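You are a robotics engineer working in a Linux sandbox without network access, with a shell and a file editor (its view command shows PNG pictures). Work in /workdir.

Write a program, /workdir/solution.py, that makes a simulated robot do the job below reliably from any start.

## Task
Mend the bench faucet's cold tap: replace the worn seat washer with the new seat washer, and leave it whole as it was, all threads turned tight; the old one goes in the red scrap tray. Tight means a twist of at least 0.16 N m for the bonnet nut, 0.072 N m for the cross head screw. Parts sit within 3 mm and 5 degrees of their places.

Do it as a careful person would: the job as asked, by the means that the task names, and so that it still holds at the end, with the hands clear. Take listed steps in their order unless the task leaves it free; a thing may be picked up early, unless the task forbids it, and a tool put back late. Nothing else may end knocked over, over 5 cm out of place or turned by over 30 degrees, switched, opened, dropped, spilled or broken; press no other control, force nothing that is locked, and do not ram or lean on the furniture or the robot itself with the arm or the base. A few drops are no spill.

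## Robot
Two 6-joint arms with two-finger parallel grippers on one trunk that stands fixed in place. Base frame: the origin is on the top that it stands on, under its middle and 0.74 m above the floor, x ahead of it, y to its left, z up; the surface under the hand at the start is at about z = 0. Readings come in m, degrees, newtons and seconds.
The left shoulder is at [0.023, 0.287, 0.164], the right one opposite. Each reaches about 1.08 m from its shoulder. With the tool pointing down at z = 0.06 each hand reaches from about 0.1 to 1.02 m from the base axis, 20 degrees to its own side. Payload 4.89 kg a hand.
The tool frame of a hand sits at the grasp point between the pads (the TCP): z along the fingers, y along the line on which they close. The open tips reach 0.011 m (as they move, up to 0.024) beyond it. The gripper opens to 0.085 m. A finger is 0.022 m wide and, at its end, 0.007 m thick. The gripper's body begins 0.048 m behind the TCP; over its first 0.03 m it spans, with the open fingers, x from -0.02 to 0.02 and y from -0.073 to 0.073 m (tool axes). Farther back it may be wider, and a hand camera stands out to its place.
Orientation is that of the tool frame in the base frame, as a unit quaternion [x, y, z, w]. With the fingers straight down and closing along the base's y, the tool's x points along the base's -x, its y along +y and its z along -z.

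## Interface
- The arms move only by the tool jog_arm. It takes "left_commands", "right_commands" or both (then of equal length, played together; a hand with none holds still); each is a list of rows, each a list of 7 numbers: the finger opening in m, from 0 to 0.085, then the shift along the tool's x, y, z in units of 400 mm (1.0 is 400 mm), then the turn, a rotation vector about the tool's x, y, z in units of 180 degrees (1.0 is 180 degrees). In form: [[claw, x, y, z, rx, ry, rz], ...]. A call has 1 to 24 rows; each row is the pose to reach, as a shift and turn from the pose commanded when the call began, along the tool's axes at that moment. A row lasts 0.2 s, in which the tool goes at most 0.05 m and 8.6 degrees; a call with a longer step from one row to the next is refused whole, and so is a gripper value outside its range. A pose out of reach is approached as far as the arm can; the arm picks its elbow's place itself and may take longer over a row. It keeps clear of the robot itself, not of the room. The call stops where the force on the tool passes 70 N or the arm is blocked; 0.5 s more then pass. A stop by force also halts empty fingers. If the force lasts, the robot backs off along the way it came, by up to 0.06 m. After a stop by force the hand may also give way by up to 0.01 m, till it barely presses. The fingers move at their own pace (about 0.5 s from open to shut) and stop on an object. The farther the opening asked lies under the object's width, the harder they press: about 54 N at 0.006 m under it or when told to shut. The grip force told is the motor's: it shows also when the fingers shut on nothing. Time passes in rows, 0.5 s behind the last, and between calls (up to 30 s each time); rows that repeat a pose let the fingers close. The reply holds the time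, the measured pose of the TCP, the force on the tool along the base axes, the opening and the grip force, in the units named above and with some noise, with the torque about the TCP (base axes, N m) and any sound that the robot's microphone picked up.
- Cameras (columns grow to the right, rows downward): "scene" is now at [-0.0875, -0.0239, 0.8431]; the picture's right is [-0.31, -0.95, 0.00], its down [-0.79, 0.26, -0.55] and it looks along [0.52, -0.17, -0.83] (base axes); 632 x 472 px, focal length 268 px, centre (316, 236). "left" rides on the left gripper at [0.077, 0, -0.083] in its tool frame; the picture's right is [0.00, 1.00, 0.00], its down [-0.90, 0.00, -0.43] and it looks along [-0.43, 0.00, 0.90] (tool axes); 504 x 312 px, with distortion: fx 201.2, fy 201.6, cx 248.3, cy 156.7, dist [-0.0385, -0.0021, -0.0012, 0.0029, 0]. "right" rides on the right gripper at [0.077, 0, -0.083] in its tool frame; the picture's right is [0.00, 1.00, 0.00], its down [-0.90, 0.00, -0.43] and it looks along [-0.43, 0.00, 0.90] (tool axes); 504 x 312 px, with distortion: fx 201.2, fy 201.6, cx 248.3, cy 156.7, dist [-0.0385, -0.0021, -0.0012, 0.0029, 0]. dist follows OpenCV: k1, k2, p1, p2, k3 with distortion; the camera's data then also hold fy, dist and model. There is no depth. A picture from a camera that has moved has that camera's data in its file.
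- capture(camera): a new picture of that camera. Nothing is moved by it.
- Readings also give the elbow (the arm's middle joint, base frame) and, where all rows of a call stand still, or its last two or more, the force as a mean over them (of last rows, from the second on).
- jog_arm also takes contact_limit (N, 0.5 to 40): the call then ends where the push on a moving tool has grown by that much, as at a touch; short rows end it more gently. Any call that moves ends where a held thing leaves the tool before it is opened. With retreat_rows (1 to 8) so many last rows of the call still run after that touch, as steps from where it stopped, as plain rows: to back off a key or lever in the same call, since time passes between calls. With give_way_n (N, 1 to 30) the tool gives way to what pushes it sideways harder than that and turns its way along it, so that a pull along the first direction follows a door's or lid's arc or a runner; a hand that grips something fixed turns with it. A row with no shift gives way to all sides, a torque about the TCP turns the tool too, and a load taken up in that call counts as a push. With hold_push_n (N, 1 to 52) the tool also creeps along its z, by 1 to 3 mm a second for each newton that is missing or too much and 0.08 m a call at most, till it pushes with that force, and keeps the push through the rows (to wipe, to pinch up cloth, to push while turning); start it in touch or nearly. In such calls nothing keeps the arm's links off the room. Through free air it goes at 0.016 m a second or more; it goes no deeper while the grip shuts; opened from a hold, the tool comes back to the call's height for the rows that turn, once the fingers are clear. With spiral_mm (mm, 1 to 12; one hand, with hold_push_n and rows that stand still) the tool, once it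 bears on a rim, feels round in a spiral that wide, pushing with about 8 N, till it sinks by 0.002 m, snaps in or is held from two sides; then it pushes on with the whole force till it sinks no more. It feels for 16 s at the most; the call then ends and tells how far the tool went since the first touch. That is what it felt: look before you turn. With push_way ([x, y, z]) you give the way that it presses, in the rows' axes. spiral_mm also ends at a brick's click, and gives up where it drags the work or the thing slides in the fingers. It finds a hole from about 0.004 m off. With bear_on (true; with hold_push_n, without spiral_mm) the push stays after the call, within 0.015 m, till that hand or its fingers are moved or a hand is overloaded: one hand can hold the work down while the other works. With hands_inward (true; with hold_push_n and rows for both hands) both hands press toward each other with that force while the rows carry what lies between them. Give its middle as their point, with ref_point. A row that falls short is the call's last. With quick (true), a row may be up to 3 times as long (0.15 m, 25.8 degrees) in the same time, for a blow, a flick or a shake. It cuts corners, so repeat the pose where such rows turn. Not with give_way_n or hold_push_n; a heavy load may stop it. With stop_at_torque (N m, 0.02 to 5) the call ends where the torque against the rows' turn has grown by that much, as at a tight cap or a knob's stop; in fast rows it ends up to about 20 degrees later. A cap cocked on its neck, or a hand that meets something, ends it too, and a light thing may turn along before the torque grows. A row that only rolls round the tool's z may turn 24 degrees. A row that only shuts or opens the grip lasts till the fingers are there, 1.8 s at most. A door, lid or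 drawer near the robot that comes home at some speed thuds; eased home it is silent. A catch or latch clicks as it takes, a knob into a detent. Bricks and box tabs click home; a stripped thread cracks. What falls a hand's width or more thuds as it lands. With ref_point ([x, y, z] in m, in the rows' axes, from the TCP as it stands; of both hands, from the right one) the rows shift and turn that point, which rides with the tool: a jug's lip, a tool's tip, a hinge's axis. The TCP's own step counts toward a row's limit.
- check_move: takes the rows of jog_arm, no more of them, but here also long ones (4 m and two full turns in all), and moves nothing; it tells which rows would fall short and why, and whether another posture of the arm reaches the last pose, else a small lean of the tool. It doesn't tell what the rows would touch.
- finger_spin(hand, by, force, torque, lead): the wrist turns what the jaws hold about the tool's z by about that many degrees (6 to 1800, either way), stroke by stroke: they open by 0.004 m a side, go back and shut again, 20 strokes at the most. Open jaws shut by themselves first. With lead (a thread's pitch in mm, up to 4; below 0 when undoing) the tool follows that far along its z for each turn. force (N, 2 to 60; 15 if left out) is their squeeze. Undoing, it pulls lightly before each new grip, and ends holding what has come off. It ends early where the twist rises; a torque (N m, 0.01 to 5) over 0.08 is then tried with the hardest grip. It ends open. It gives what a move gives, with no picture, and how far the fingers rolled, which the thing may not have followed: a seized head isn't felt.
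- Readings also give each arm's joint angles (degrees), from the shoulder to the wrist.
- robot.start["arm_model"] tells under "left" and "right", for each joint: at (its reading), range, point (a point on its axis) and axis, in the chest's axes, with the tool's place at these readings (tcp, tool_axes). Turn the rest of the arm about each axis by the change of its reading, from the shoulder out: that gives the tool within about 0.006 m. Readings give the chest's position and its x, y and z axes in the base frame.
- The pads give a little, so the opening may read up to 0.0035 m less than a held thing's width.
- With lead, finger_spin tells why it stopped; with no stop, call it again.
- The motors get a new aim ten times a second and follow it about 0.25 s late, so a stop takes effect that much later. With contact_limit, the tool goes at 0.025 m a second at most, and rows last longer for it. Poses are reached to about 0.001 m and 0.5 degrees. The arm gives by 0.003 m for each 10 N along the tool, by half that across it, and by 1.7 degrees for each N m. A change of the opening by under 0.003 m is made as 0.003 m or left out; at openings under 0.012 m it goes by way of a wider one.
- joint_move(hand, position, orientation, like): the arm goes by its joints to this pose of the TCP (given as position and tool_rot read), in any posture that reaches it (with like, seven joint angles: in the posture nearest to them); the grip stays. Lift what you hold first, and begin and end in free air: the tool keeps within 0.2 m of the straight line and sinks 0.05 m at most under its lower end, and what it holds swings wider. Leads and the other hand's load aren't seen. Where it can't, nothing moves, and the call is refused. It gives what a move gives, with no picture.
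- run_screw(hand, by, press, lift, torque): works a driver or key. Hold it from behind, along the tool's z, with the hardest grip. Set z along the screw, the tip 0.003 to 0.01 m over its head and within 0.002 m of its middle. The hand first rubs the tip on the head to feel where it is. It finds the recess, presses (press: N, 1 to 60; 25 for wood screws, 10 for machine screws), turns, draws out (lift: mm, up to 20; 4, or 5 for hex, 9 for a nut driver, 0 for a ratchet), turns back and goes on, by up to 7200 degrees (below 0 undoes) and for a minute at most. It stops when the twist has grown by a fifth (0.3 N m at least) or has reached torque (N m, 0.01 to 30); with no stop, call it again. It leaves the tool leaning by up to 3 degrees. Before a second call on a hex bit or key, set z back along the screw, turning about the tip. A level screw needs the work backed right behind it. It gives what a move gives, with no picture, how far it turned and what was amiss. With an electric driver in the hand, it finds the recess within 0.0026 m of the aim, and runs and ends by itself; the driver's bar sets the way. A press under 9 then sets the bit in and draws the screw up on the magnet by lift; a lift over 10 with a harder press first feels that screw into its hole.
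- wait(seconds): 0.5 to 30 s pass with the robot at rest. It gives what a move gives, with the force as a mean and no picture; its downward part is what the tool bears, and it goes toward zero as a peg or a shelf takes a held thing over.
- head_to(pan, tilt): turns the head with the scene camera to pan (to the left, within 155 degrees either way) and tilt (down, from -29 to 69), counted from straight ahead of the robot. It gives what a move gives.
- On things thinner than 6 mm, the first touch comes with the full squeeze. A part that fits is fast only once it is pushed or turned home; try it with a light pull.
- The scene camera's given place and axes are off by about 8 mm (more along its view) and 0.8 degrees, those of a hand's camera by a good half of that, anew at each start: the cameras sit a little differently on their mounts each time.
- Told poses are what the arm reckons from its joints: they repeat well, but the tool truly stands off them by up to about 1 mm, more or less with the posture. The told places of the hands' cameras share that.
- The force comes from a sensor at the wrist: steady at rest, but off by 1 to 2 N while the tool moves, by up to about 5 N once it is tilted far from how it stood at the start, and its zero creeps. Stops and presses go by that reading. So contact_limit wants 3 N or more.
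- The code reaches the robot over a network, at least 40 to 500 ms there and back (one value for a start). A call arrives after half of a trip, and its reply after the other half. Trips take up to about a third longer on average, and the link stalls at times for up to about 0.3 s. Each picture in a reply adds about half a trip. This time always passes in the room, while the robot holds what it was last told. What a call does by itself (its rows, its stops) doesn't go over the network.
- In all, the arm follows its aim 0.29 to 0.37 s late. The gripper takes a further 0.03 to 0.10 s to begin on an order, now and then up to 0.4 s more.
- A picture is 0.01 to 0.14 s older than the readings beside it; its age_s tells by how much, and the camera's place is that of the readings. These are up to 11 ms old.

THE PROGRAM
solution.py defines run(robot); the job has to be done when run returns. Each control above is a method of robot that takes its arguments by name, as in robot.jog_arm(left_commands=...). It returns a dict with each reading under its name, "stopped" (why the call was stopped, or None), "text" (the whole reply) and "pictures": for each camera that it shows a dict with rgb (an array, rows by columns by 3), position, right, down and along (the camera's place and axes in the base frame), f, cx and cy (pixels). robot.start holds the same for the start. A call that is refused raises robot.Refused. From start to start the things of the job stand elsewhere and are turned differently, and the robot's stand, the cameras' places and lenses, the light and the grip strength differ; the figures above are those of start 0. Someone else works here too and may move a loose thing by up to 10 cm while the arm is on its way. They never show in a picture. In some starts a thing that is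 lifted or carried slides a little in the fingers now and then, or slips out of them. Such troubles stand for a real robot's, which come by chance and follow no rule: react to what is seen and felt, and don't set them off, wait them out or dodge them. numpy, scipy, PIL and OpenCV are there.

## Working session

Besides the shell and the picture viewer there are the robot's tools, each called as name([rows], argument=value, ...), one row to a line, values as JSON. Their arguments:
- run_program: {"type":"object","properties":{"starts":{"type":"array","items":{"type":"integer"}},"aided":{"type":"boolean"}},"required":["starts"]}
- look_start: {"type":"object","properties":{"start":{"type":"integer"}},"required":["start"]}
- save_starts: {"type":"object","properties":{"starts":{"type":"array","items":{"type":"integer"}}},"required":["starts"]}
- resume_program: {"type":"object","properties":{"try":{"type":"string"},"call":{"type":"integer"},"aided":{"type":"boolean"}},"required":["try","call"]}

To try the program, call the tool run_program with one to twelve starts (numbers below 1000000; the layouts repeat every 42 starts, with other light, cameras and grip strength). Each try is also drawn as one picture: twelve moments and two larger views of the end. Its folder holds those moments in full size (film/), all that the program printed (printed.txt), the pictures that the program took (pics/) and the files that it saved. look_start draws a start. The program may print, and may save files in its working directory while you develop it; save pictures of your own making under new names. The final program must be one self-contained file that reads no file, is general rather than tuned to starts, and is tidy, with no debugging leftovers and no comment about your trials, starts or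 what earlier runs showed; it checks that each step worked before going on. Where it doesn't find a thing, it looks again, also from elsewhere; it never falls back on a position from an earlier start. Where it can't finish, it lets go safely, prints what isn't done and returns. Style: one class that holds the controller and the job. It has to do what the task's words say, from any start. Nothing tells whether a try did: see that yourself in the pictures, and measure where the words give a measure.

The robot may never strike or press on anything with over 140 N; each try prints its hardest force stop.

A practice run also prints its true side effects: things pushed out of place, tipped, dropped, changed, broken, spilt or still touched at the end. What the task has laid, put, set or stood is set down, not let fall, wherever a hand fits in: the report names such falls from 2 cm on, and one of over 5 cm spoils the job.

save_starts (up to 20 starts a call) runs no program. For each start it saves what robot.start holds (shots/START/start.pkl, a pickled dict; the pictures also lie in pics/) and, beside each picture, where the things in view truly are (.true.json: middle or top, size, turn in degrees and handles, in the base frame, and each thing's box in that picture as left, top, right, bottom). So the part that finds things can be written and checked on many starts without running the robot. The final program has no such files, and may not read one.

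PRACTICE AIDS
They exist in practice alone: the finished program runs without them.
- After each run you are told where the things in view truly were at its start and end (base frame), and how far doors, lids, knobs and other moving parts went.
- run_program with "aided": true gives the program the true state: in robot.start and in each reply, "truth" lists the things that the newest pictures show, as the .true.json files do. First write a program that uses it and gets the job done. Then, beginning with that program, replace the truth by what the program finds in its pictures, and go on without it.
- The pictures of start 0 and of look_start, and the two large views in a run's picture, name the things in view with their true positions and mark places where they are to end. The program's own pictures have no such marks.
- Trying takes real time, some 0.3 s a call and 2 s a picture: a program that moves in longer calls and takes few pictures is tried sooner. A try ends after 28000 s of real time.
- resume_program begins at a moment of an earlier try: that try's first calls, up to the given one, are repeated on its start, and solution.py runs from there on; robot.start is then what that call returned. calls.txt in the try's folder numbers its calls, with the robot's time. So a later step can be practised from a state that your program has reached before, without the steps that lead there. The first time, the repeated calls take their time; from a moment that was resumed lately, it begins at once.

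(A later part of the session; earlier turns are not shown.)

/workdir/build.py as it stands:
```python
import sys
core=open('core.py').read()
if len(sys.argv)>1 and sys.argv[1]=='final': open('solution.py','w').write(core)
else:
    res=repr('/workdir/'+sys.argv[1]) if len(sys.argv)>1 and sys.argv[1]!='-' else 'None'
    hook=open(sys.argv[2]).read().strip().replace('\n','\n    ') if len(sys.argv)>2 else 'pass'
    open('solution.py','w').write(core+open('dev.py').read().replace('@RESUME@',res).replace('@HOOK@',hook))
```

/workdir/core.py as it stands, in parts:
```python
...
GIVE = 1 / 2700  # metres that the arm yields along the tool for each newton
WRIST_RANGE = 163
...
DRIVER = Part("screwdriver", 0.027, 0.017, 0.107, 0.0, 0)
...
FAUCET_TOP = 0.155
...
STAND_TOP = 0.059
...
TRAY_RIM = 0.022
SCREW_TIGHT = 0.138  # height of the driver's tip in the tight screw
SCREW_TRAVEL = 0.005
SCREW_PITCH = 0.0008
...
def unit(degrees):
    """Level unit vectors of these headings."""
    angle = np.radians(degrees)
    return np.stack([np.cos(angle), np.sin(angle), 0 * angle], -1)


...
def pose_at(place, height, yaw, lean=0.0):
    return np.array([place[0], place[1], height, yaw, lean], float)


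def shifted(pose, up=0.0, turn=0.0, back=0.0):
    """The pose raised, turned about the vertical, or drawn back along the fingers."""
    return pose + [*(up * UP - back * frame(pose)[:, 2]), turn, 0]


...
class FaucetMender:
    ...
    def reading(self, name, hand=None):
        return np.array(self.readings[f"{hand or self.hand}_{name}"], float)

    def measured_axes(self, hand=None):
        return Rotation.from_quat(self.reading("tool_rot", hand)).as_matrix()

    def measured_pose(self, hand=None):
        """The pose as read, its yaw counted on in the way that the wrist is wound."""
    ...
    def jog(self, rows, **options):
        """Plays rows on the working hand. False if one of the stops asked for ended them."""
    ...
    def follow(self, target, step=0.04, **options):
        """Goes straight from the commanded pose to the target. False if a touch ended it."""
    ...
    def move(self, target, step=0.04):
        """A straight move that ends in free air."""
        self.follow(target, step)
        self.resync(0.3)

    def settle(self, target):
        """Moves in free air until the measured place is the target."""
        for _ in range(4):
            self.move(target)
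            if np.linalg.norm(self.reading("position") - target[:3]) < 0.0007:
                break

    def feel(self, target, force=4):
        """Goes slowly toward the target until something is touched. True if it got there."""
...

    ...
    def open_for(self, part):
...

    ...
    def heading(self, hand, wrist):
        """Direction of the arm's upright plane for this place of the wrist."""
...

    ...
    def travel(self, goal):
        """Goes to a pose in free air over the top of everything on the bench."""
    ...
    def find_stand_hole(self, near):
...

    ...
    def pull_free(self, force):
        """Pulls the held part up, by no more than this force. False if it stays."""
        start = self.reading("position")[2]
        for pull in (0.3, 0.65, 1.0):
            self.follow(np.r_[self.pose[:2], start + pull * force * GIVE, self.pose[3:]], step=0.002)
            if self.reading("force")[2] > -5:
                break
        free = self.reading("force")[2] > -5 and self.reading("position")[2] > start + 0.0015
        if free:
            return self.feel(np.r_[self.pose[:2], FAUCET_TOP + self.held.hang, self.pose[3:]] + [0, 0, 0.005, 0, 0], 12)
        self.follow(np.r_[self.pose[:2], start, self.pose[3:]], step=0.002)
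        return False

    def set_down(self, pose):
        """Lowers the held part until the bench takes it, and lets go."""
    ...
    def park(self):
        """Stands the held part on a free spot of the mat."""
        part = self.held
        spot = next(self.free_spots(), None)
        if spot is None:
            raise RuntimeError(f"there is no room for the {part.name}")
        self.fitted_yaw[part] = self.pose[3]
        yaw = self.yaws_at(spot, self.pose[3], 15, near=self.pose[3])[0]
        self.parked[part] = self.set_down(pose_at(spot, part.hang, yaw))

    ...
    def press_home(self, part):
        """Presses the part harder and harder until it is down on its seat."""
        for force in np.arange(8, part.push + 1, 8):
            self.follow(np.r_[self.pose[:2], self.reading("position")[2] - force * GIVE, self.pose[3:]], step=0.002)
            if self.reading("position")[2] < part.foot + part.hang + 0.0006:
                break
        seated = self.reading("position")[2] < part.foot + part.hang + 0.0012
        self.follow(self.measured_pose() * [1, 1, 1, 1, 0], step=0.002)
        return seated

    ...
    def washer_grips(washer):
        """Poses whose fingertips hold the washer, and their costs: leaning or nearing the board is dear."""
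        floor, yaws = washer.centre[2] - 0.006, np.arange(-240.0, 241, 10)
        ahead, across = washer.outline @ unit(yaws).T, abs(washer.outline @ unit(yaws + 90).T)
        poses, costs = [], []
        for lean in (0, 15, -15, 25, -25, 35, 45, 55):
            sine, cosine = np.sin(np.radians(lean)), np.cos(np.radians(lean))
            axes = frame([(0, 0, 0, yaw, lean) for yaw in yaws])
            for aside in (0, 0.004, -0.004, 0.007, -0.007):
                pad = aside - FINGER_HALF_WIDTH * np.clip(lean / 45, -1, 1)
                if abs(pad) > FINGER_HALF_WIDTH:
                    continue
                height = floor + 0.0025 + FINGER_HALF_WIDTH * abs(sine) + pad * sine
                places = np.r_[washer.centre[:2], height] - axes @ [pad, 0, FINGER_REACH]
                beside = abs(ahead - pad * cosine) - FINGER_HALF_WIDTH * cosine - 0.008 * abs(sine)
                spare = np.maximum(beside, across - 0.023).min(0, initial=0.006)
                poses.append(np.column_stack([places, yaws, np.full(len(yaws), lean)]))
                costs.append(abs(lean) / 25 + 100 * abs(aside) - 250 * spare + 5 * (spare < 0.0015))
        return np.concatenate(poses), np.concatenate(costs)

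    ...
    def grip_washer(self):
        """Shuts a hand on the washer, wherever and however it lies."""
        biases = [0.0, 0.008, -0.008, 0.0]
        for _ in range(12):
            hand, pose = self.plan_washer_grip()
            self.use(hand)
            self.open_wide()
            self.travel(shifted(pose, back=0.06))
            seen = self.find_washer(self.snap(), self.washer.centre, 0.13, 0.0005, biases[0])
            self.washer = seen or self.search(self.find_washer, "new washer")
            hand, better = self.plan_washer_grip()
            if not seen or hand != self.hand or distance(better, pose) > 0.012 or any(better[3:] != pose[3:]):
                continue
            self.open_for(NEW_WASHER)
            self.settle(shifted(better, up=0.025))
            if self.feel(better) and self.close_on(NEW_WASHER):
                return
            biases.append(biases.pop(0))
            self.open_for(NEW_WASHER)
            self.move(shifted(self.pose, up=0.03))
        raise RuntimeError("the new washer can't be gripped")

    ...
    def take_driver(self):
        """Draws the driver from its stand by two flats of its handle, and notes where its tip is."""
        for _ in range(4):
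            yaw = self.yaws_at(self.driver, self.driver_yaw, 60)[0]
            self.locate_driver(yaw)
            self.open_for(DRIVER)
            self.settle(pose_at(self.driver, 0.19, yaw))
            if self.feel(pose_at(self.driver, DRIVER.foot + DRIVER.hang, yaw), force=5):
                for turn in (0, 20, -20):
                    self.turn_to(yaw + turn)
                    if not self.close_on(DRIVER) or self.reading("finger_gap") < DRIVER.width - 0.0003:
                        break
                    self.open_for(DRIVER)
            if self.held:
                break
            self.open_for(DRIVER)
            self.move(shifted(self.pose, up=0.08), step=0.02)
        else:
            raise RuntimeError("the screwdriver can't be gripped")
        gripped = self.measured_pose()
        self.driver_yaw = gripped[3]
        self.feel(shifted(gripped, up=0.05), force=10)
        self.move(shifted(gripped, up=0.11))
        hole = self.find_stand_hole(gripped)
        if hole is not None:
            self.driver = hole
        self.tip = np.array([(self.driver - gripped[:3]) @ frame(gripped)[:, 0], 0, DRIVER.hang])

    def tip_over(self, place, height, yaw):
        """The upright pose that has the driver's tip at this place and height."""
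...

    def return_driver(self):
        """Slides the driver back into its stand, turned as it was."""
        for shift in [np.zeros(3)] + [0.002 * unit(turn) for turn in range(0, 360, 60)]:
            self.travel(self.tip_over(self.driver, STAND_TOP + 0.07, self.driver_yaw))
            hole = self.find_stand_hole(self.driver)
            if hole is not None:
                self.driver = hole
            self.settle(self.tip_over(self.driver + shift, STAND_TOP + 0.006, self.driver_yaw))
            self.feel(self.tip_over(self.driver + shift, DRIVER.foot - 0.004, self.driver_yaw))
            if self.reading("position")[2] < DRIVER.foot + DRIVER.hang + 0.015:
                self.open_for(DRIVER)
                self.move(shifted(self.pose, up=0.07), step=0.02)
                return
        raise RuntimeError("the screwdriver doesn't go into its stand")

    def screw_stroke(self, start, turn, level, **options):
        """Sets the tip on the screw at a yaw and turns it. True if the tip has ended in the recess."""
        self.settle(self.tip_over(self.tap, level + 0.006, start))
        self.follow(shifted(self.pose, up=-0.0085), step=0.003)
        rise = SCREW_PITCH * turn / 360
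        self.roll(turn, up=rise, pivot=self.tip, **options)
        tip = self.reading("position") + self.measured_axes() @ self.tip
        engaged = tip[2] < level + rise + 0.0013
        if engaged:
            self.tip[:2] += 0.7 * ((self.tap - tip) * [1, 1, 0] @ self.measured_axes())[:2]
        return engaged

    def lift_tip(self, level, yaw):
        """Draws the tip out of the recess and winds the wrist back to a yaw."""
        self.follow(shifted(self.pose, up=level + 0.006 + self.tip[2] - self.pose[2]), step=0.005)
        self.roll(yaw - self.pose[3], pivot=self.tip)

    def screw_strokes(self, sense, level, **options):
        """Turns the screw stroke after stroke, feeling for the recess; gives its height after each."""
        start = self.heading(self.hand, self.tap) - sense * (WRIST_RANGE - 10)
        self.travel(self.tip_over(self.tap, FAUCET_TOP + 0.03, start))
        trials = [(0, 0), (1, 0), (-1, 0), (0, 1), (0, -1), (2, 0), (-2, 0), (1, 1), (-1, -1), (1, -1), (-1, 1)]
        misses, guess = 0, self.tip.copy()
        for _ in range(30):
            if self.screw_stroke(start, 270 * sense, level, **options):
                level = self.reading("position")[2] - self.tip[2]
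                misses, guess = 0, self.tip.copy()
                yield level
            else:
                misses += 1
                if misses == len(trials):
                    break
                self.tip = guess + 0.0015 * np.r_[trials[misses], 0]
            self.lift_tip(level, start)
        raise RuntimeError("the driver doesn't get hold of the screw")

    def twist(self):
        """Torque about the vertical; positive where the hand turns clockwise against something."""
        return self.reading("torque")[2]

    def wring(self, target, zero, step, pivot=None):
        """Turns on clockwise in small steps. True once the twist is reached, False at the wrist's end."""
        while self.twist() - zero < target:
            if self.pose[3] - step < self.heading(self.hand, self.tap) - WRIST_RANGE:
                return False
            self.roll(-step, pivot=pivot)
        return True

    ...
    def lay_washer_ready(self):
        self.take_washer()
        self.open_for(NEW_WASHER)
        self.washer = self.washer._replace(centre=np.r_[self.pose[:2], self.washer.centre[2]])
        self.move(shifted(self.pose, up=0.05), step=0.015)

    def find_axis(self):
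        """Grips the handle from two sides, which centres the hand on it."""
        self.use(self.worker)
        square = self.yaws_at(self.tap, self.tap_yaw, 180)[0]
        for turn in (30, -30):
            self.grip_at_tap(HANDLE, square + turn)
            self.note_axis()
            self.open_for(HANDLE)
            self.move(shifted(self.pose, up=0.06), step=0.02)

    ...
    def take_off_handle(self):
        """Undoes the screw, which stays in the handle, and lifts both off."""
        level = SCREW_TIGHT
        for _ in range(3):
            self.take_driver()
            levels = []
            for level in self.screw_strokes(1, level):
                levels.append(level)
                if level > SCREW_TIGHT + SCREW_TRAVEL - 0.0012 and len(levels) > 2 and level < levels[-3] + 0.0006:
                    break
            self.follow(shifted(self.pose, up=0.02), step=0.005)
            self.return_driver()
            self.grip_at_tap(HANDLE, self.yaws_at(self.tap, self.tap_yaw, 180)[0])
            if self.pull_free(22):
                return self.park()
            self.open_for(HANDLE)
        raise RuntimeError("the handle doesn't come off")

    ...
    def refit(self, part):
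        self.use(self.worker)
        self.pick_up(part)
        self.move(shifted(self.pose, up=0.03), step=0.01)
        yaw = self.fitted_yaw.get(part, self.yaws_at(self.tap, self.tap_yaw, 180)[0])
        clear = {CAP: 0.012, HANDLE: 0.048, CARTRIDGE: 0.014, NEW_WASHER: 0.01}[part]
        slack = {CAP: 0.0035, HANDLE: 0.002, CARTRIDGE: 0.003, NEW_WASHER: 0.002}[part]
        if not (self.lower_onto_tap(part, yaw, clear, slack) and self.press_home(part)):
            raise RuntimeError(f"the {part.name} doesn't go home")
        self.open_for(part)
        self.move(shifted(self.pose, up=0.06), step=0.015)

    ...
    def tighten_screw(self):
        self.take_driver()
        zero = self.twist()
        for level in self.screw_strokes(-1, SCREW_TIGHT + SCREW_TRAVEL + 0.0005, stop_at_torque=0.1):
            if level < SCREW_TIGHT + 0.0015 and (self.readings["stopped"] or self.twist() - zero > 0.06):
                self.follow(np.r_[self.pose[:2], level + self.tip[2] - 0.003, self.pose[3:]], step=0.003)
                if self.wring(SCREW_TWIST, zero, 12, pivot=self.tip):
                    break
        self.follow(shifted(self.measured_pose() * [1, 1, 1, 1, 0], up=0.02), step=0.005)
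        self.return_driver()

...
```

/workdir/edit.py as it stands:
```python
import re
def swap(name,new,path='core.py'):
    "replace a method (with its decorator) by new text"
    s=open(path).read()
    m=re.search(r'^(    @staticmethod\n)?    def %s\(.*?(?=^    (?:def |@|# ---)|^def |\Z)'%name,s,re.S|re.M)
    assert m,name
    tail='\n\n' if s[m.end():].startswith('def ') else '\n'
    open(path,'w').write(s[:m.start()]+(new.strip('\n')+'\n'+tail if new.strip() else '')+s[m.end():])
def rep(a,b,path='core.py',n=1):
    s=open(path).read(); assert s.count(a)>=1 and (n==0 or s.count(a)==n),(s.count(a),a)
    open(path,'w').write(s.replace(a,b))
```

```bash
cd /workdir && cp core.py old/core_030.py && python - <<'E'
from edit import *
swap('roll','''
    def roll(self, turn, up=0.0, pivot=(0, 0, 0), **options):
        """Turns the upright hand about the vertical through a pivot (tool axes). False if a stop ended it."""
        pivot = np.array([pivot[0], pivot[1], 0.0])
        count = int(abs(turn) / np.clip(0.06 / (np.linalg.norm(pivot) + 1e-6), 8, 23)) + 1
        if pivot.any():
            options["ref_point"] = pivot.tolist()
        for steps in np.array_split(np.ones(count), (count + 21) // 22):
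            share = np.cumsum(np.r_[steps, 0, 0]) / count
            rows = np.zeros((len(share), 7))
            rows[:, 0], rows[:, 3], rows[:, 6] = self.gap[self.hand], -up / 0.4 * share, -turn / 180 * share
            if not self.jog(rows, **options):
                return False
            place, axes = self.aim
            turned = axes @ Rotation.from_euler("z", -turn * share[-1], degrees=True).as_matrix()
            self.aim = (place + (axes - turned) @ pivot - up * share[-1] * axes[:, 2], turned)
            self.pose = np.array([*self.aim[0], self.pose[3] + turn * share[-1], self.pose[4]])
        return True

    def rise(self, up, step=0.015):
        self.move(shifted(self.pose, up=up), step)

    def bear(self, force):
        """Presses down with about this force on what the tool stands on; a negative force pulls."""
        self.follow(np.r_[self.pose[:2], self.height() - force * GIVE, self.pose[3:]], step=0.003)

    def relax(self):
        """Takes all strain off a hand that holds something fixed."""
        self.follow(self.measured_pose() * [1, 1, 1, 1, 0], step=0.003)

    def touch_down(self, pose, above, below=0.005):
        """Comes down on something from above the pose. Gives how far over the pose it touched."""
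        self.settle(shifted(pose, up=above))
        self.feel(shifted(pose, up=-below))
        return self.height() - pose[2]
''')
rep('''    def measured_axes(self, hand=None):''','''    def height(self):
        return self.reading("position")[2]

    def measured_axes(self, hand=None):''')
rep('''self.move(shifted(self.pose, up=0.06), step=0.015)''','self.rise(0.06)',n=0)
rep('''self.move(shifted(self.pose, up=0.06), step=0.02)''','self.rise(0.06)',n=0)
rep('''self.move(shifted(self.pose, up=0.05), step=0.015)''','self.rise(0.05)',n=0)
rep('''self.move(shifted(self.pose, up=0.03), step=0.01)''','self.rise(0.03)',n=0)
rep('''self.move(shifted(self.pose, up=0.03))''','self.rise(0.03)',n=0)
rep('''self.move(shifted(self.pose, up=0.08), step=0.02)''','self.rise(0.08)',n=0)
rep('''self.move(shifted(self.pose, up=0.07), step=0.02)''','self.rise(0.07)',n=0)
rep('''self.follow(self.measured_pose() * [1, 1, 1, 1, 0], step=0.002)''','self.relax()',n=0)
s=open('core.py').read().replace('self.reading("position")[2]','self.height()').replace('''    def height(self):
        return self.height()''','''    def height(self):
        return self.reading("position")[2]''');open('core.py','w').write(s)
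rep("costs.append(abs(lean) / 25 + 100 * abs(aside)","costs.append(1.5 * (lean != 0) + abs(lean) / 25 + 100 * abs(aside)")
rep("self.parked[part] = self.set_down(pose_at(spot, part.hang, yaw))",
    "place = self.set_down(pose_at(spot, part.hang, yaw))\n        self.parked[part] = pose_at(place, part.hang, yaw)")
# the screw
rep("SCREW_TIGHT = 0.138","HANDLE_TOP = 0.140\nSCREW_TIGHT = 0.138")
swap('screw_stroke','''
    def gauge_tip(self, yaw):
        """Touches the handle's top with the tip, which tells how far the driver has slid in the fingers."""
        slid = self.touch_down(self.tip_over(self.tap + 0.0135 * unit(yaw + 90), HANDLE_TOP, yaw), 0.02, 0.008)
        if slid < -0.007:
            raise RuntimeError("the driver's tip doesn't meet the handle")
        self.tip[2] += slid
        self.rise(0.018)
        return slid

    def screw_stroke(self, start, turn, level, **options):
        """Sets the tip on the screw at a yaw and turns it. True if the tip has ended in the recess."""
        self.settle(self.tip_over(self.tap, level + 0.012, start))
        self.follow(shifted(self.pose, up=-0.0145), step=0.004)
        if self.height() - self.tip[2] > level + 0.004:
            return False
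        rise = SCREW_PITCH * turn / 360
        self.roll(turn, up=rise, pivot=self.tip, **options)
        tip = self.reading("position") + self.measured_axes() @ self.tip
        engaged = tip[2] < level + rise + 0.0015
        if engaged:
            self.tip[:2] += 0.7 * ((self.tap - tip) * [1, 1, 0] @ self.measured_axes())[:2]
        return engaged
''')
swap('lift_tip','''
    def lift_tip(self):
        self.follow(shifted(self.pose, up=self.height() + 0.012 - self.pose[2]), step=0.005)
''')
swap('screw_strokes','''
    def screw_strokes(self, sense, level, **options):
        """Turns the screw stroke after stroke, feeling for the recess; gives its height after each."""
        start = self.heading(self.hand, self.tap) - sense * (WRIST_RANGE - 10)
        self.travel(self.tip_over(self.tap, FAUCET_TOP + 0.03, start))
        self.gauge_tip(start)
        trials = [(0, 0), (1, 0), (-1, 0), (0, 1), (0, -1), (2, 0), (-2, 0), (1, 1), (-1, -1), (1, -1), (-1, 1),
                  (3, 0), (-3, 0), (2, 1), (-2, -1), (2, -1), (-2, 1)]
        misses, guess = 0, self.tip[:2].copy()
        for _ in range(45):
            engaged = self.screw_stroke(start, 270 * sense, level, **options)
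            if engaged:
                level = self.height() - self.tip[2]
                misses, guess = 0, self.tip[:2].copy()
                yield level
            self.lift_tip()
            self.roll(start - self.pose[3], pivot=self.tip)
            if not engaged and self.gauge_tip(start) < 0.001:
                misses += 1
                self.tip[:2] = guess + 0.0015 * np.array(trials[misses % len(trials)])
                if misses == len(trials):
                    break
        raise RuntimeError("the driver doesn't get hold of the screw")
''')
rep('''            self.follow(shifted(self.pose, up=0.02), step=0.005)
            self.return_driver()''','''            self.lift_tip()
            self.return_driver()''')
rep('''                self.follow(np.r_[self.pose[:2], level + self.tip[2] - 0.003, self.pose[3:]], step=0.003)
''','''                self.bear(9)
''')
rep('''        self.follow(shifted(self.measured_pose() * [1, 1, 1, 1, 0], up=0.02), step=0.005)
''','''        self.relax()
        self.lift_tip()
''')
rep("def wring(self, target, zero, step, pivot=None):","def wring(self, target, zero, step, pivot=(0, 0, 0)):")
swap('return_driver','''
    def return_driver(self):
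        """Slides the driver back into its stand, turned as it was."""
        for radius in (0.0025, 0.005):
            self.travel(self.tip_over(self.driver, STAND_TOP + 0.07, self.driver_yaw))
            hole = self.find_stand_hole(self.driver)
            if hole is not None:
                self.driver = hole
            for shift in [np.zeros(3), *(radius * unit(self.driver_yaw + np.array([0, 180, 60, 240, 120, 300])))]:
                pose = self.tip_over(self.driver + shift, DRIVER.foot, self.driver_yaw)
                if self.touch_down(pose, STAND_TOP + 0.014 - DRIVER.foot) < 0.02:
                    self.open_for(DRIVER)
                    self.rise(0.07)
                    return
                self.rise(0.008)
        raise RuntimeError("the screwdriver doesn't go into its stand")
''')
E
grep -n "self.height()" core.py | wc -l; python build.py; python -c "import solution"
```

```text
14
```

run_program(starts=[4,2,0,30], aided=true)

```text
start 4: the program ran to its end; ended at 535 s after 277 calls; force stops 0; side effects: none; picture: runs/031_start4/film.png
truly, at the start (base frame, m): bench faucet middle [0.301, 0.018, 0.077], turned -114.0 degrees; new seat washer middle [0.24, 0.387, 0.015], turned 81.0 degrees; fluted cold handle middle [0.308, -0.04, 0.116], turned -114.0 degrees; blue button cap middle [0.308, -0.04, 0.144], turned -114.0 degrees; scrap top [0.31, -0.283, 0.004], turned -103.0 degrees; faucet leaflet middle [0.616, 0.075, 0.133], turned -90.0 degrees; short cross screwdriver middle [0.376, 0.357, 0.086], turned -80.0 degrees; red scrap tray middle [0.31, -0.283, 0.011], turned -103.0 degrees
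truly, at the end (base frame, m): bench faucet middle [0.301, 0.018, 0.077], turned -114.0 degrees; fluted cold handle middle [0.18, -0.142, 0.024], turned -113.0 degrees; bonnet nut middle [0.307, -0.04, 0.104], turned 125.0 degrees; scrap top [0.31, -0.283, 0.004], turned -103.0 degrees; red scrap tray middle [0.31, -0.283, 0.011], turned -103.0 degrees; faucet leaflet middle [0.616, 0.075, 0.133], turned -90.0 degrees; short cross screwdriver middle [0.375, 0.358, 0.086], turned -81.0 degrees; red shop towel middle [0.323, -0.524, 0.018], its own corners [[0.279, -0.515, 0.001], [0.243, -0.582, 0.015], [0.361, -0.673, 0.003], [0.341, -0.397, 0.001]], 33% lying open
== call 23 t 28 done: survey the bench worker left tap-true [-1.7  1.4]
== call 63 t 98 done: lay the new washer ready 
== call 83 t 131 done: find the cold tap's axis worker left tap-true [-0.3  1.1]
== call 101 t 158 done: take off the cap 
== call 199 t 384 done: undo the screw and take off the handle tip [  4.1   0.4 106.9]
Stopped: the bonnet nut doesn't come off. Not done: take off the bonnet nut; pull the cartridge; put the worn washer in the scrap tray; fit the new washer; fit the cartridge; fit and tighten the bonnet nut; fit the handle; tighten the screw; fit the cap; clear the hand.

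start 2: the program ran to its end; ended at 505 s after 279 calls; force stops 0; side effects: none; picture: runs/031_start2/film.png
truly, at the start (base frame, m): bench faucet middle [0.28, -0.101, 0.077], turned -89.0 degrees; fluted cold handle middle [0.31, -0.152, 0.116], turned -89.0 degrees; blue button cap middle [0.31, -0.152, 0.144], turned -89.0 degrees; scrap top [0.329, -0.403, 0.004], turned -112.0 degrees; faucet leaflet middle [0.621, -0.181, 0.133], turned -88.0 degrees; short cross screwdriver middle [0.352, 0.21, 0.086], turned -99.0 degrees; red shop towel middle [0.323, -0.674, 0.018], its own corners [[0.279, -0.665, 0.001], [0.243, -0.732, 0.015], [0.362, -0.822, 0.003], [0.341, -0.547, 0.001]], 33% lying open; red scrap tray middle [0.329, -0.403, 0.011], turned -112.0 degrees
truly, at the end (base frame, m): bench faucet middle [0.28, -0.102, 0.077], turned -89.0 degrees; new seat washer middle [0.169, -0.191, 0.006], turned -124.0 degrees; fluted cold handle middle [0.38, -0.3, 0.024], turned -89.0 degrees; blue button cap middle [0.45, -0.201, 0.007], turned -89.0 degrees; cold stem cartridge middle [0.31, -0.152, 0.114], turned -89.0 degrees; bonnet nut middle [0.31, -0.152, 0.104], turned 150.0 degrees; cross head screw middle [0.379, -0.3, 0.042], turned 51.0 degrees; scrap top [0.329, -0.403, 0.004], turned -112.0 degrees; red scrap tray middle [0.329, -0.403, 0.011], turned -112.0 degrees; faucet leaflet middle [0.621, -0.181, 0.133], turned -88.0 degrees; short cross screwdriver middle [0.353, 0.21, 0.086], turned -98.0 degrees; faucet parts board middle [0.294, 0.239, 0.03], turned -99.0 degrees
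== call 23 t 30 done: survey the bench worker right tap-true [-1.4  0.1]
== call 53 t 82 done: lay the new washer ready 
== call 71 t 113 done: find the cold tap's axis worker right tap-true [-0.2  0.3]
== call 86 t 137 done: take off the cap 
== call 195 t 344 done: undo the screw and take off the handle tip [  2.2   0.3 108.8]
Stopped: the bonnet nut doesn't come off. Not done: take off the bonnet nut; pull the cartridge; put the worn washer in the scrap tray; fit the new washer; fit the cartridge; fit and tighten the bonnet nut; fit the handle; tighten the screw; fit the cap; clear the hand.

start 0: the program ran to its end; ended at 558 s after 290 calls; force stops 0; side effects: none; picture: runs/031_start0/film.png
truly, at the start (base frame, m): bench faucet middle [0.255, 0.044, 0.077], turned -82.0 degrees; fluted cold handle middle [0.291, -0.002, 0.116], turned -82.0 degrees; blue button cap middle [0.291, -0.002, 0.144], turned -82.0 degrees; scrap top [0.316, -0.243, 0.004], turned -65.0 degrees; faucet leaflet middle [0.616, -0.011, 0.133], turned -86.0 degrees; short cross screwdriver middle [0.389, 0.34, 0.086], turned -87.0 degrees; red scrap tray middle [0.316, -0.243, 0.011], turned -65.0 degrees; faucet parts board middle [0.327, 0.357, 0.03], turned -87.0 degrees
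truly, at the end (base frame, m): bench faucet middle [0.255, 0.044, 0.077], turned -82.0 degrees; new seat washer middle [0.413, 0.094, 0.006], turned -131.0 degrees; fluted cold handle middle [0.36, -0.14, 0.024], turned -82.0 degrees; blue button cap middle [0.43, 0.0, 0.007], turned -62.0 degrees; bonnet nut middle [0.291, -0.002, 0.104], turned 157.0 degrees; scrap top [0.316, -0.243, 0.004], turned -65.0 degrees; red scrap tray middle [0.316, -0.243, 0.011], turned -65.0 degrees; faucet leaflet middle [0.616, -0.011, 0.133], turned -86.0 degrees; short cross screwdriver middle [0.388, 0.341, 0.086], turned -87.0 degrees; faucet parts board middle [0.327, 0.357, 0.03], turned -87.0 degrees; red shop towel middle [0.323, -0.524, 0.018], its own corners [[0.279, -0.515, 0.001], [0.243, -0.582, 0.015], [0.361, -0.673, 0.003], [0.341, -0.397, 0.001]], 33% lying open
== call 23 t 28 done: survey the bench worker left tap-true [ 0.1 -0.1]
== call 81 t 137 done: lay the new washer ready 
== call 101 t 172 done: find the cold tap's axis worker left tap-true [-0.1 -0. ]
== call 116 t 196 done: take off the cap 
== call 211 t 400 done: undo the screw and take off the handle tip [  1.5   0.3 112.5]
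Stopped: the bonnet nut doesn't come off. Not done: take off the bonnet nut; pull the cartridge; put the worn washer in the scrap tray; fit the new washer; fit the cartridge; fit and tighten the bonnet nut; fit the handle; tighten the screw; fit the cap; clear the hand.

start 30: the program ran to its end; ended at 63 s after 39 calls; force stops 0; side effects: none; picture: runs/031_start30/film.png
truly, at the start (base frame, m): bench faucet middle [0.31, -0.191, 0.077], turned -91.0 degrees; fluted cold handle middle [0.339, -0.242, 0.116], turned -91.0 degrees; blue button cap middle [0.339, -0.242, 0.144], turned -91.0 degrees; scrap top [0.3, -0.419, 0.004], turned -106.0 degrees; short cross screwdriver middle [0.32, 0.122, 0.086], turned -88.0 degrees; faucet leaflet middle [0.573, -0.146, 0.133], turned -87.0 degrees
truly, at the end (base frame, m): bench faucet middle [0.31, -0.191, 0.077], turned -91.0 degrees; new seat washer middle [0.019, 0.147, 0.007], turned -66.0 degrees; fluted cold handle middle [0.339, -0.242, 0.116], turned -91.0 degrees; blue button cap middle [0.339, -0.242, 0.144], turned -91.0 degrees; scrap top [0.3, -0.419, 0.004], turned -106.0 degrees; short cross screwdriver middle [0.32, 0.122, 0.086], turned -88.0 degrees; faucet parts board middle [0.258, 0.139, 0.03], turned -88.0 degrees; faucet leaflet middle [0.573, -0.146, 0.133], turned -87.0 degrees; red scrap tray middle [0.3, -0.419, 0.011], turned -106.0 degrees
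== call 20 t 28 done: survey the bench worker right tap-true [-0.7 -0.1]
   !! 37 stopped in row 3 (right hand): the held thing left the tool; the commanded pose is now the measured one
Stopped: the new washer has left the fingers. Not done: lay the new washer ready; find the cold tap's axis; take off the cap; undo the screw and take off the handle; take off the bonnet nut; pull the cartridge; put the worn washer in the scrap tray; fit the new washer; fit the cartridge; fit and tighten the bonnet nut; fit the handle; tighten the screw; fit the cap; clear the hand.
```

```bash
cd /workdir && grep "~" runs/031_*/x_log.txt | cut -c10-150; cut -c1-140 runs/031_start30/x_log.txt | sed -n '/^ 21/,$p'; cut -c1-140 runs/031_start2/x_log.txt | sed -n '/^196/,/^235/p'
```

```text
start0/x_log.txt:   ~held 32 new seat washer [ 5.1 -0.4 22.3] tilt 90 
start0/x_log.txt:   ~held 56 new seat washer [-5.8  0.3 19.3] tilt 90 
start0/x_log.txt:   ~held 58 new seat washer [-6.2 -0.  18.3] tilt 123 (SLID)
start0/x_log.txt:   ~held 59 new seat washer [-6.  -0.1 19.4] tilt 152 (SLID)
start0/x_log.txt:   ~held 109 blue button cap [-0.   0.4 23.1] tilt 0 
start0/x_log.txt:   ~held 127 short cross screwdriver [ 2.2  0.3 38.5] tilt 1 
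start0/x_log.txt:   ~held 132 short cross screwdriver [ 2.2 -0.5 41.6] tilt 1 (SLID)
start0/x_log.txt:   ~held 145 short cross screwdriver [ 1.5  0.2 43.4] tilt 1 (SLID)
start0/x_log.txt:   ~held 204 fluted cold handle [-0.   0.  15.2] tilt 0 
start2/x_log.txt:   ~held 31 new seat washer [-0.5 -0.1 21. ] tilt 0 
start2/x_log.txt:   ~held 79 blue button cap [ 0.4  0.  22.1] tilt 0 
start2/x_log.txt:   ~held 99 short cross screwdriver [ 1.5 -0.  38.1] tilt 1 
start2/x_log.txt:   ~held 117 short cross screwdriver [ 1.1  0.1 40.5] tilt 1 (SLID)
start2/x_log.txt:   ~held 173 short cross screwdriver [ 1.3 -0.6 43.1] tilt 0 (SLID)
start2/x_log.txt:   ~held 188 fluted cold handle [ 0.4 -0.5 14.5] tilt 0 
start30/x_log.txt:   ~held 35 new seat washer [-1.9  1.  23.4] tilt 2 
start30/x_log.txt:   ~moved 37 new seat washer [0.153, 0.061, 0.191] -> [0.025, 0.134, 0.007] yaw 43.0 114.0 tilt 90
start30/x_log.txt:   ~moved 38 new seat washer [0.025, 0.134, 0.007] -> [0.019, 0.147, 0.007] yaw 114.0 -66.0 tilt 90
start4/x_log.txt:   ~held 38 new seat washer [-5.1  0.3 23. ] tilt 1 
start4/x_log.txt:   ~held 94 blue button cap [-1.2  0.6 22.3] tilt 0 
start4/x_log.txt:   ~held 112 short cross screwdriver [ 1.2 -0.6 38.2] tilt 2 
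start4/x_log.txt:   ~held 117 short cross screwdriver [ 2.1  1.3 38. ] tilt 2 (SLID)
start4/x_log.txt:   ~held 123 short cross screwdriver [ 1.1 -0.3 38.6] tilt 2 (SLID)
start4/x_log.txt:   ~held 126 short cross screwdriver [ 2.3  1.1 38. ] tilt 2 (SLID)
start4/x_log.txt:   ~held 131 short cross screwdriver [ 2.3 -0.7 38.7] tilt 2 (SLID)
start4/x_log.txt:   ~held 137 short cross screwdriver [ 1.7  1.  37.8] tilt 2 (SLID)
start4/x_log.txt:   ~held 140 short cross screwdriver [ 2.8 -0.9 37.6] tilt 2 (SLID)
start4/x_log.txt:   ~held 142 short cross screwdriver [ 1.5  0.9 37.7] tilt 2 (SLID)
start4/x_log.txt:   ~held 145 short cross screwdriver [ 2.9 -0.9 38.2] tilt 2 (SLID)
start4/x_log.txt:   ~held 147 short cross screwdriver [ 1.7  1.  38.2] tilt 2 (SLID)
start4/x_log.txt:   ~held 157 short cross screwdriver [ 2.8 -0.9 38.3] tilt 2 (SLID)
start4/x_log.txt:   ~held 158 short cross screwdriver [ 2.   1.4 37.8] tilt 2 (SLID)
start4/x_log.txt:   ~held 161 short cross screwdriver [ 2.8 -0.7 38. ] tilt 2 (SLID)
start4/x_log.txt:   ~held 164 short cross screwdriver [ 1.6  1.5 37.8] tilt 2 (SLID)
start4/x_log.txt:   ~held 166 short cross screwdriver [ 3.1 -0.3 38.1] tilt 2 (SLID)
start4/x_log.txt:   ~held 177 short cross screwdriver [ 1.3 -1.2 37.7] tilt 2 (SLID)
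start4/x_log.txt:   ~held 192 fluted cold handle [-1.   0.7 15.4] tilt 0 
 21   31.6 r   166.2    48.0  208.6  160.0 -14.7 F  -0.4  -0.6  -0.5 Tz -0.02 g 85.0  0N move<travel<grip_washer<take_washer<lay_washer_read
 22   33.1 r   166.6    48.2   95.0  160.0 -14.8 F  -0.6   0.2  -0.1 Tz  0.01 g 85.0  0N move<travel<grip_washer<take_washer<lay_washer_read
 23 capture snap<grip_washer<take_washer<lay_washer_ready
 24   34.9 r   166.9    48.4  209.1  160.0 -14.7 F  -1.0  -0.7  -0.9 Tz -0.06 g 85.0  0N move<travel<search<grip_washer<take_washer<lay_wash
 25   37.8 r   257.8  -108.1  309.1   76.4  -0.8 F  -0.8   0.7  -0.5 Tz -0.02 g 85.0  0N move<travel<search<grip_washer<take_washer<lay_wash
 26   40.8 r   340.1  -249.4  398.9   -0.1  12.0 F  -0.6   0.6  -0.1 Tz  0.01 g 85.0  0N move<travel<search<grip_washer<take_washer<lay_wash
 27 capture snap<search<grip_washer<take_washer<lay_washer_ready
 28   45.2 r   170.3    60.8  209.6    0.2  15.1 F  -0.5  -0.5  -0.3 Tz -0.01 g 85.0  0N move<travel<grip_washer<take_washer<lay_washer_read
 29   46.7 r   171.0    61.8   95.5    0.2  15.1 F  -1.1  -0.1   0.3 Tz  0.02 g 85.0  0N move<travel<grip_washer<take_washer<lay_washer_read
 30 capture snap<grip_washer<take_washer<lay_washer_ready
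 31   49.3 r   170.9    61.8   95.5   -0.1  15.1 F  -1.0  -0.1   0.1 Tz  0.02 g 29.3  0N set_fingers<open_for<grip_washer<take_washer<lay_wa
 32   50.5 r   156.6    59.4   63.1   -0.1  15.1 F  -1.0  -0.3   0.5 Tz  0.02 g 29.3  0N move<settle<grip_washer<take_washer<lay_washer_read
 33   52.9 r   157.2    60.2   37.9   -0.1  15.1 F  -0.8  -0.6   0.4 Tz -0.01 g 29.3  0N feel<grip_washer<take_washer<lay_washer_ready  
 34   55.2 r   157.2    60.1   38.0   -0.1  15.1 F  -0.4  -0.5   0.5 Tz  0.00 g 12.1 20N set_fingers<close_on<grip_washer<take_washer<lay_wa
 35   56.8 r   157.2    60.0   68.1   -0.1  15.1 F  -1.1   0.0  -0.2 Tz  0.00 g 12.1 19N move<shift_washer<take_washer<lay_washer_ready  
   ~held 35 new seat washer [-1.9  1.  23.4] tilt 2 
 36   59.1 r   157.1    60.3  213.8   -0.1  15.1 F  -1.1  -0.2  -0.6 Tz -0.01 g 12.1 19N move<travel<set_down<shift_washer<take_washer<lay_w
 37   60.4 r   210.0   -33.0  213.4   -0.2  15.1 F  -0.8   0.1   0.2 Tz  0.00 g  7.4  0N move<travel<set_down<shift_washer<take_washer<lay_w
   !! 37 stopped in row 3 (right hand): the held thing left the tool; the commanded pose is now the measured one
   ~moved 37 new seat washer [0.153, 0.061, 0.191] -> [0.025, 0.134, 0.007] yaw 43.0 114.0 tilt 90
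 38   62.1 r   210.1   -32.9  213.4   -0.2  15.1 F  -1.1  -0.1  -0.1 Tz  0.00 g 19.5  0N set_fingers<let_go_safely  
   ~moved 38 new seat washer [0.025, 0.134, 0.007] -> [0.019, 0.147, 0.007] yaw 114.0 -66.0 tilt 90
 39   63.2 r   210.1   -32.9  213.4   -0.2  15.1 F  -0.8  -0.1   0.1 Tz  0.00 g 19.5  0N feel<let_go_safely  
196  345.9 r   379.5  -299.8  209.8   89.8  -0.2 F  -0.4  -0.6  -0.9 Tz  0.02 g 55.5  0N move<travel<hover_over_tap<grip_at_tap<take_off_nut
197  349.4 r   343.8  -222.4  209.6  -19.1  -0.3 F  -0.4  -0.7  -0.6 Tz  0.02 g 55.5  0N move<travel<hover_over_tap<grip_at_tap<take_off_nut
198  352.9 r   310.1  -151.2  209.2 -119.9  -0.3 F   0.0  -1.1  -0.4 Tz  0.02 g 55.5  0N move<travel<hover_over_tap<grip_at_tap<take_off_nut
199  354.6 r   310.1  -151.2  209.1 -119.9  -0.3 F   0.1  -0.8  -0.7 Tz  0.02 g 43.7  0N set_fingers<open_for<grip_at_tap<take_off_nut  
200  355.7 r   310.1  -151.9  182.2 -119.9  -0.3 F  -0.2   0.0   0.4 Tz  0.04 g 43.7  0N move<settle<grip_at_tap<take_off_nut  
201  359.8 r   310.3  -151.5  118.6 -119.9   0.2 F  -0.5  -0.4   0.1 Tz  0.03 g 43.7  0N feel<grip_at_tap<take_off_nut  
202  360.8 r   310.3  -151.5  118.7 -119.9   0.2 F  -0.4  -0.4  -0.3 Tz  0.04 g 43.7  0N move<settle<grip_at_tap<take_off_nut  
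203  362.5 r   309.9  -151.3  118.7 -119.7   0.2 F  -2.2   1.0  -0.1 Tz  0.06 g 28.1 54N set_fingers<close_on<grip_at_tap<take_off_nut  
204  365.8 r   310.1  -152.5  119.7  120.4   0.2 F  -1.3  -3.4   0.3 Tz -0.01 g 28.1 54N roll<take_off_nut  
205  367.5 r   310.5  -151.4  119.9  119.9   0.2 F  -0.2  -0.6  -1.0 Tz  0.03 g 42.9  0N set_fingers<open_for<regrip_nut<take_off_nut  
206  370.7 r   310.5  -151.4  119.6 -119.9  -0.1 F  -0.1  -0.9   0.0 Tz  0.01 g 42.9  0N roll<turn_to<regrip_nut<take_off_nut  
207  371.8 r   310.5  -151.4  119.6 -119.9  -0.1 F   0.1  -0.6  -0.3 Tz  0.01 g 42.9  0N move<settle<regrip_nut<take_off_nut  
208  372.9 r   310.5  -151.4  119.6 -119.9  -0.1 F   0.3  -0.5   0.0 Tz  0.00 g 42.9  0N move<settle<regrip_nut<take_off_nut  
209  374.0 r   309.0  -152.1  119.5 -119.9  -0.1 F   0.0  -1.3  -0.4 Tz  0.01 g 43.3  0N move<settle<regrip_nut<take_off_nut  
210  375.1 r   309.0  -152.1  119.5 -119.9  -0.1 F   0.1  -1.0  -0.4 Tz  0.01 g 43.3  0N move<settle<regrip_nut<take_off_nut  
211  376.8 r   310.0  -151.5  119.8 -119.9  -0.1 F  -0.2  -0.2  -0.3 Tz  0.00 g 28.1 54N set_fingers<close_on<regrip_nut<take_off_nut  
212  380.1 r   310.0  -152.0  120.8  120.3  -0.1 F   2.1  -0.4  -4.8 Tz  0.04 g 28.1 54N roll<take_off_nut  
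213  381.7 r   310.0  -152.0  120.8  120.3  -0.1 F   0.0  -0.8  -1.1 Tz  0.02 g 42.9  0N set_fingers<open_for<regrip_nut<take_off_nut  
214  385.0 r   310.0  -152.1  121.3 -119.7   0.2 F  -0.5  -0.4  -0.5 Tz  0.01 g 42.9  0N roll<turn_to<regrip_nut<take_off_nut  
215  386.1 r   310.0  -152.1  121.3 -119.7   0.2 F  -0.5  -0.7  -0.4 Tz  0.00 g 42.9  0N move<settle<regrip_nut<take_off_nut  
216  387.8 r   309.8  -152.1  121.4 -119.7   0.2 F  -0.2  -0.6  -0.3 Tz -0.01 g 28.1 54N set_fingers<close_on<regrip_nut<take_off_nut  
217  391.0 r   309.7  -151.6  122.2  120.3   0.1 F  -0.4  -0.4  -0.7 Tz  0.01 g 28.1 54N roll<take_off_nut  
218  392.1 r   309.7  -151.6  122.2  120.3   0.1 F   0.2  -0.1  -3.8 Tz  0.02 g 28.1 53N pull_free<take_off_nut  
219  393.2 r   309.7  -151.6  122.2  120.3   0.1 F  -0.5  -0.6  -0.8 Tz  0.02 g 28.1 53N pull_free<take_off_nut  
220  394.8 r   309.7  -151.5  122.2  120.3   0.1 F  -0.4  -0.2  -0.8 Tz  0.02 g 42.9  0N set_fingers<open_for<regrip_nut<take_off_nut  
221  398.1 r   309.8  -151.5  122.0 -119.9   0.1 F  -0.6  -0.4  -0.9 Tz  0.01 g 42.9  0N roll<turn_to<regrip_nut<take_off_nut  
222  399.2 r   309.7  -151.5  122.0 -119.8   0.1 F  -0.6  -0.6  -1.0 Tz  0.02 g 42.9  0N move<settle<regrip_nut<take_off_nut  
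223  400.9 r   309.7  -151.5  122.2 -119.8   0.1 F  -0.9  -0.7  -0.6 Tz  0.00 g 28.1 53N set_fingers<close_on<regrip_nut<take_off_nut  
224  404.2 r   309.9  -151.9  123.2  120.3   0.1 F  -0.3  -0.5  -0.6 Tz  0.02 g 28.1 54N roll<take_off_nut  
225  405.2 r   309.9  -151.9  123.2  120.3   0.1 F   0.2  -0.7  -2.9 Tz  0.04 g 28.1 54N pull_free<take_off_nut  
226  406.3 r   309.9  -151.9  123.2  120.3   0.1 F  -0.3  -0.9  -0.7 Tz  0.03 g 28.1 54N pull_free<take_off_nut  
227  408.0 r   309.9  -151.9  123.1  120.3   0.1 F   0.1  -0.7  -0.7 Tz  0.01 g 42.9  0N set_fingers<open_for<regrip_nut<take_off_nut  
228  411.3 r   309.9  -151.8  123.0 -120.0   0.0 F  -0.9  -0.6  -0.4 Tz  0.02 g 42.9  0N roll<turn_to<regrip_nut<take_off_nut  
229  412.3 r   309.9  -151.8  123.0 -120.0  -0.0 F  -0.8  -0.6  -0.8 Tz  0.02 g 42.9  0N move<settle<regrip_nut<take_off_nut  
230  414.2 r   309.7  -151.7  123.1 -120.0  -0.0 F  -0.5  -0.4  -0.4 Tz  0.01 g 28.1 54N set_fingers<close_on<regrip_nut<take_off_nut  
231  417.5 r   309.8  -152.1  124.1  120.0   0.1 F  -0.2  -0.8  -0.8 Tz -0.02 g 28.1 54N roll<take_off_nut  
232  418.5 r   309.7  -152.0  124.8  119.9   0.1 F  -0.3  -0.9  -0.5 Tz -0.01 g 28.1 54N pull_free<take_off_nut  
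233  419.6 r   309.8  -152.0  123.6  119.9   0.1 F  -0.1  -0.3  -1.1 Tz  0.00 g 28.1 53N pull_free<take_off_nut  
234  421.3 r   309.8  -152.0  123.5  120.4   0.2 F   0.1  -0.5  -0.5 Tz  0.01 g 42.9  0N set_fingers<open_for<regrip_nut<take_off_nut  
235  424.6 r   309.6  -152.0  124.0 -119.6   0.1 F  -0.6  -0.5  -0.6 Tz  0.02 g 43.3  0N roll<turn_to<regrip_nut<take_off_nut  
```

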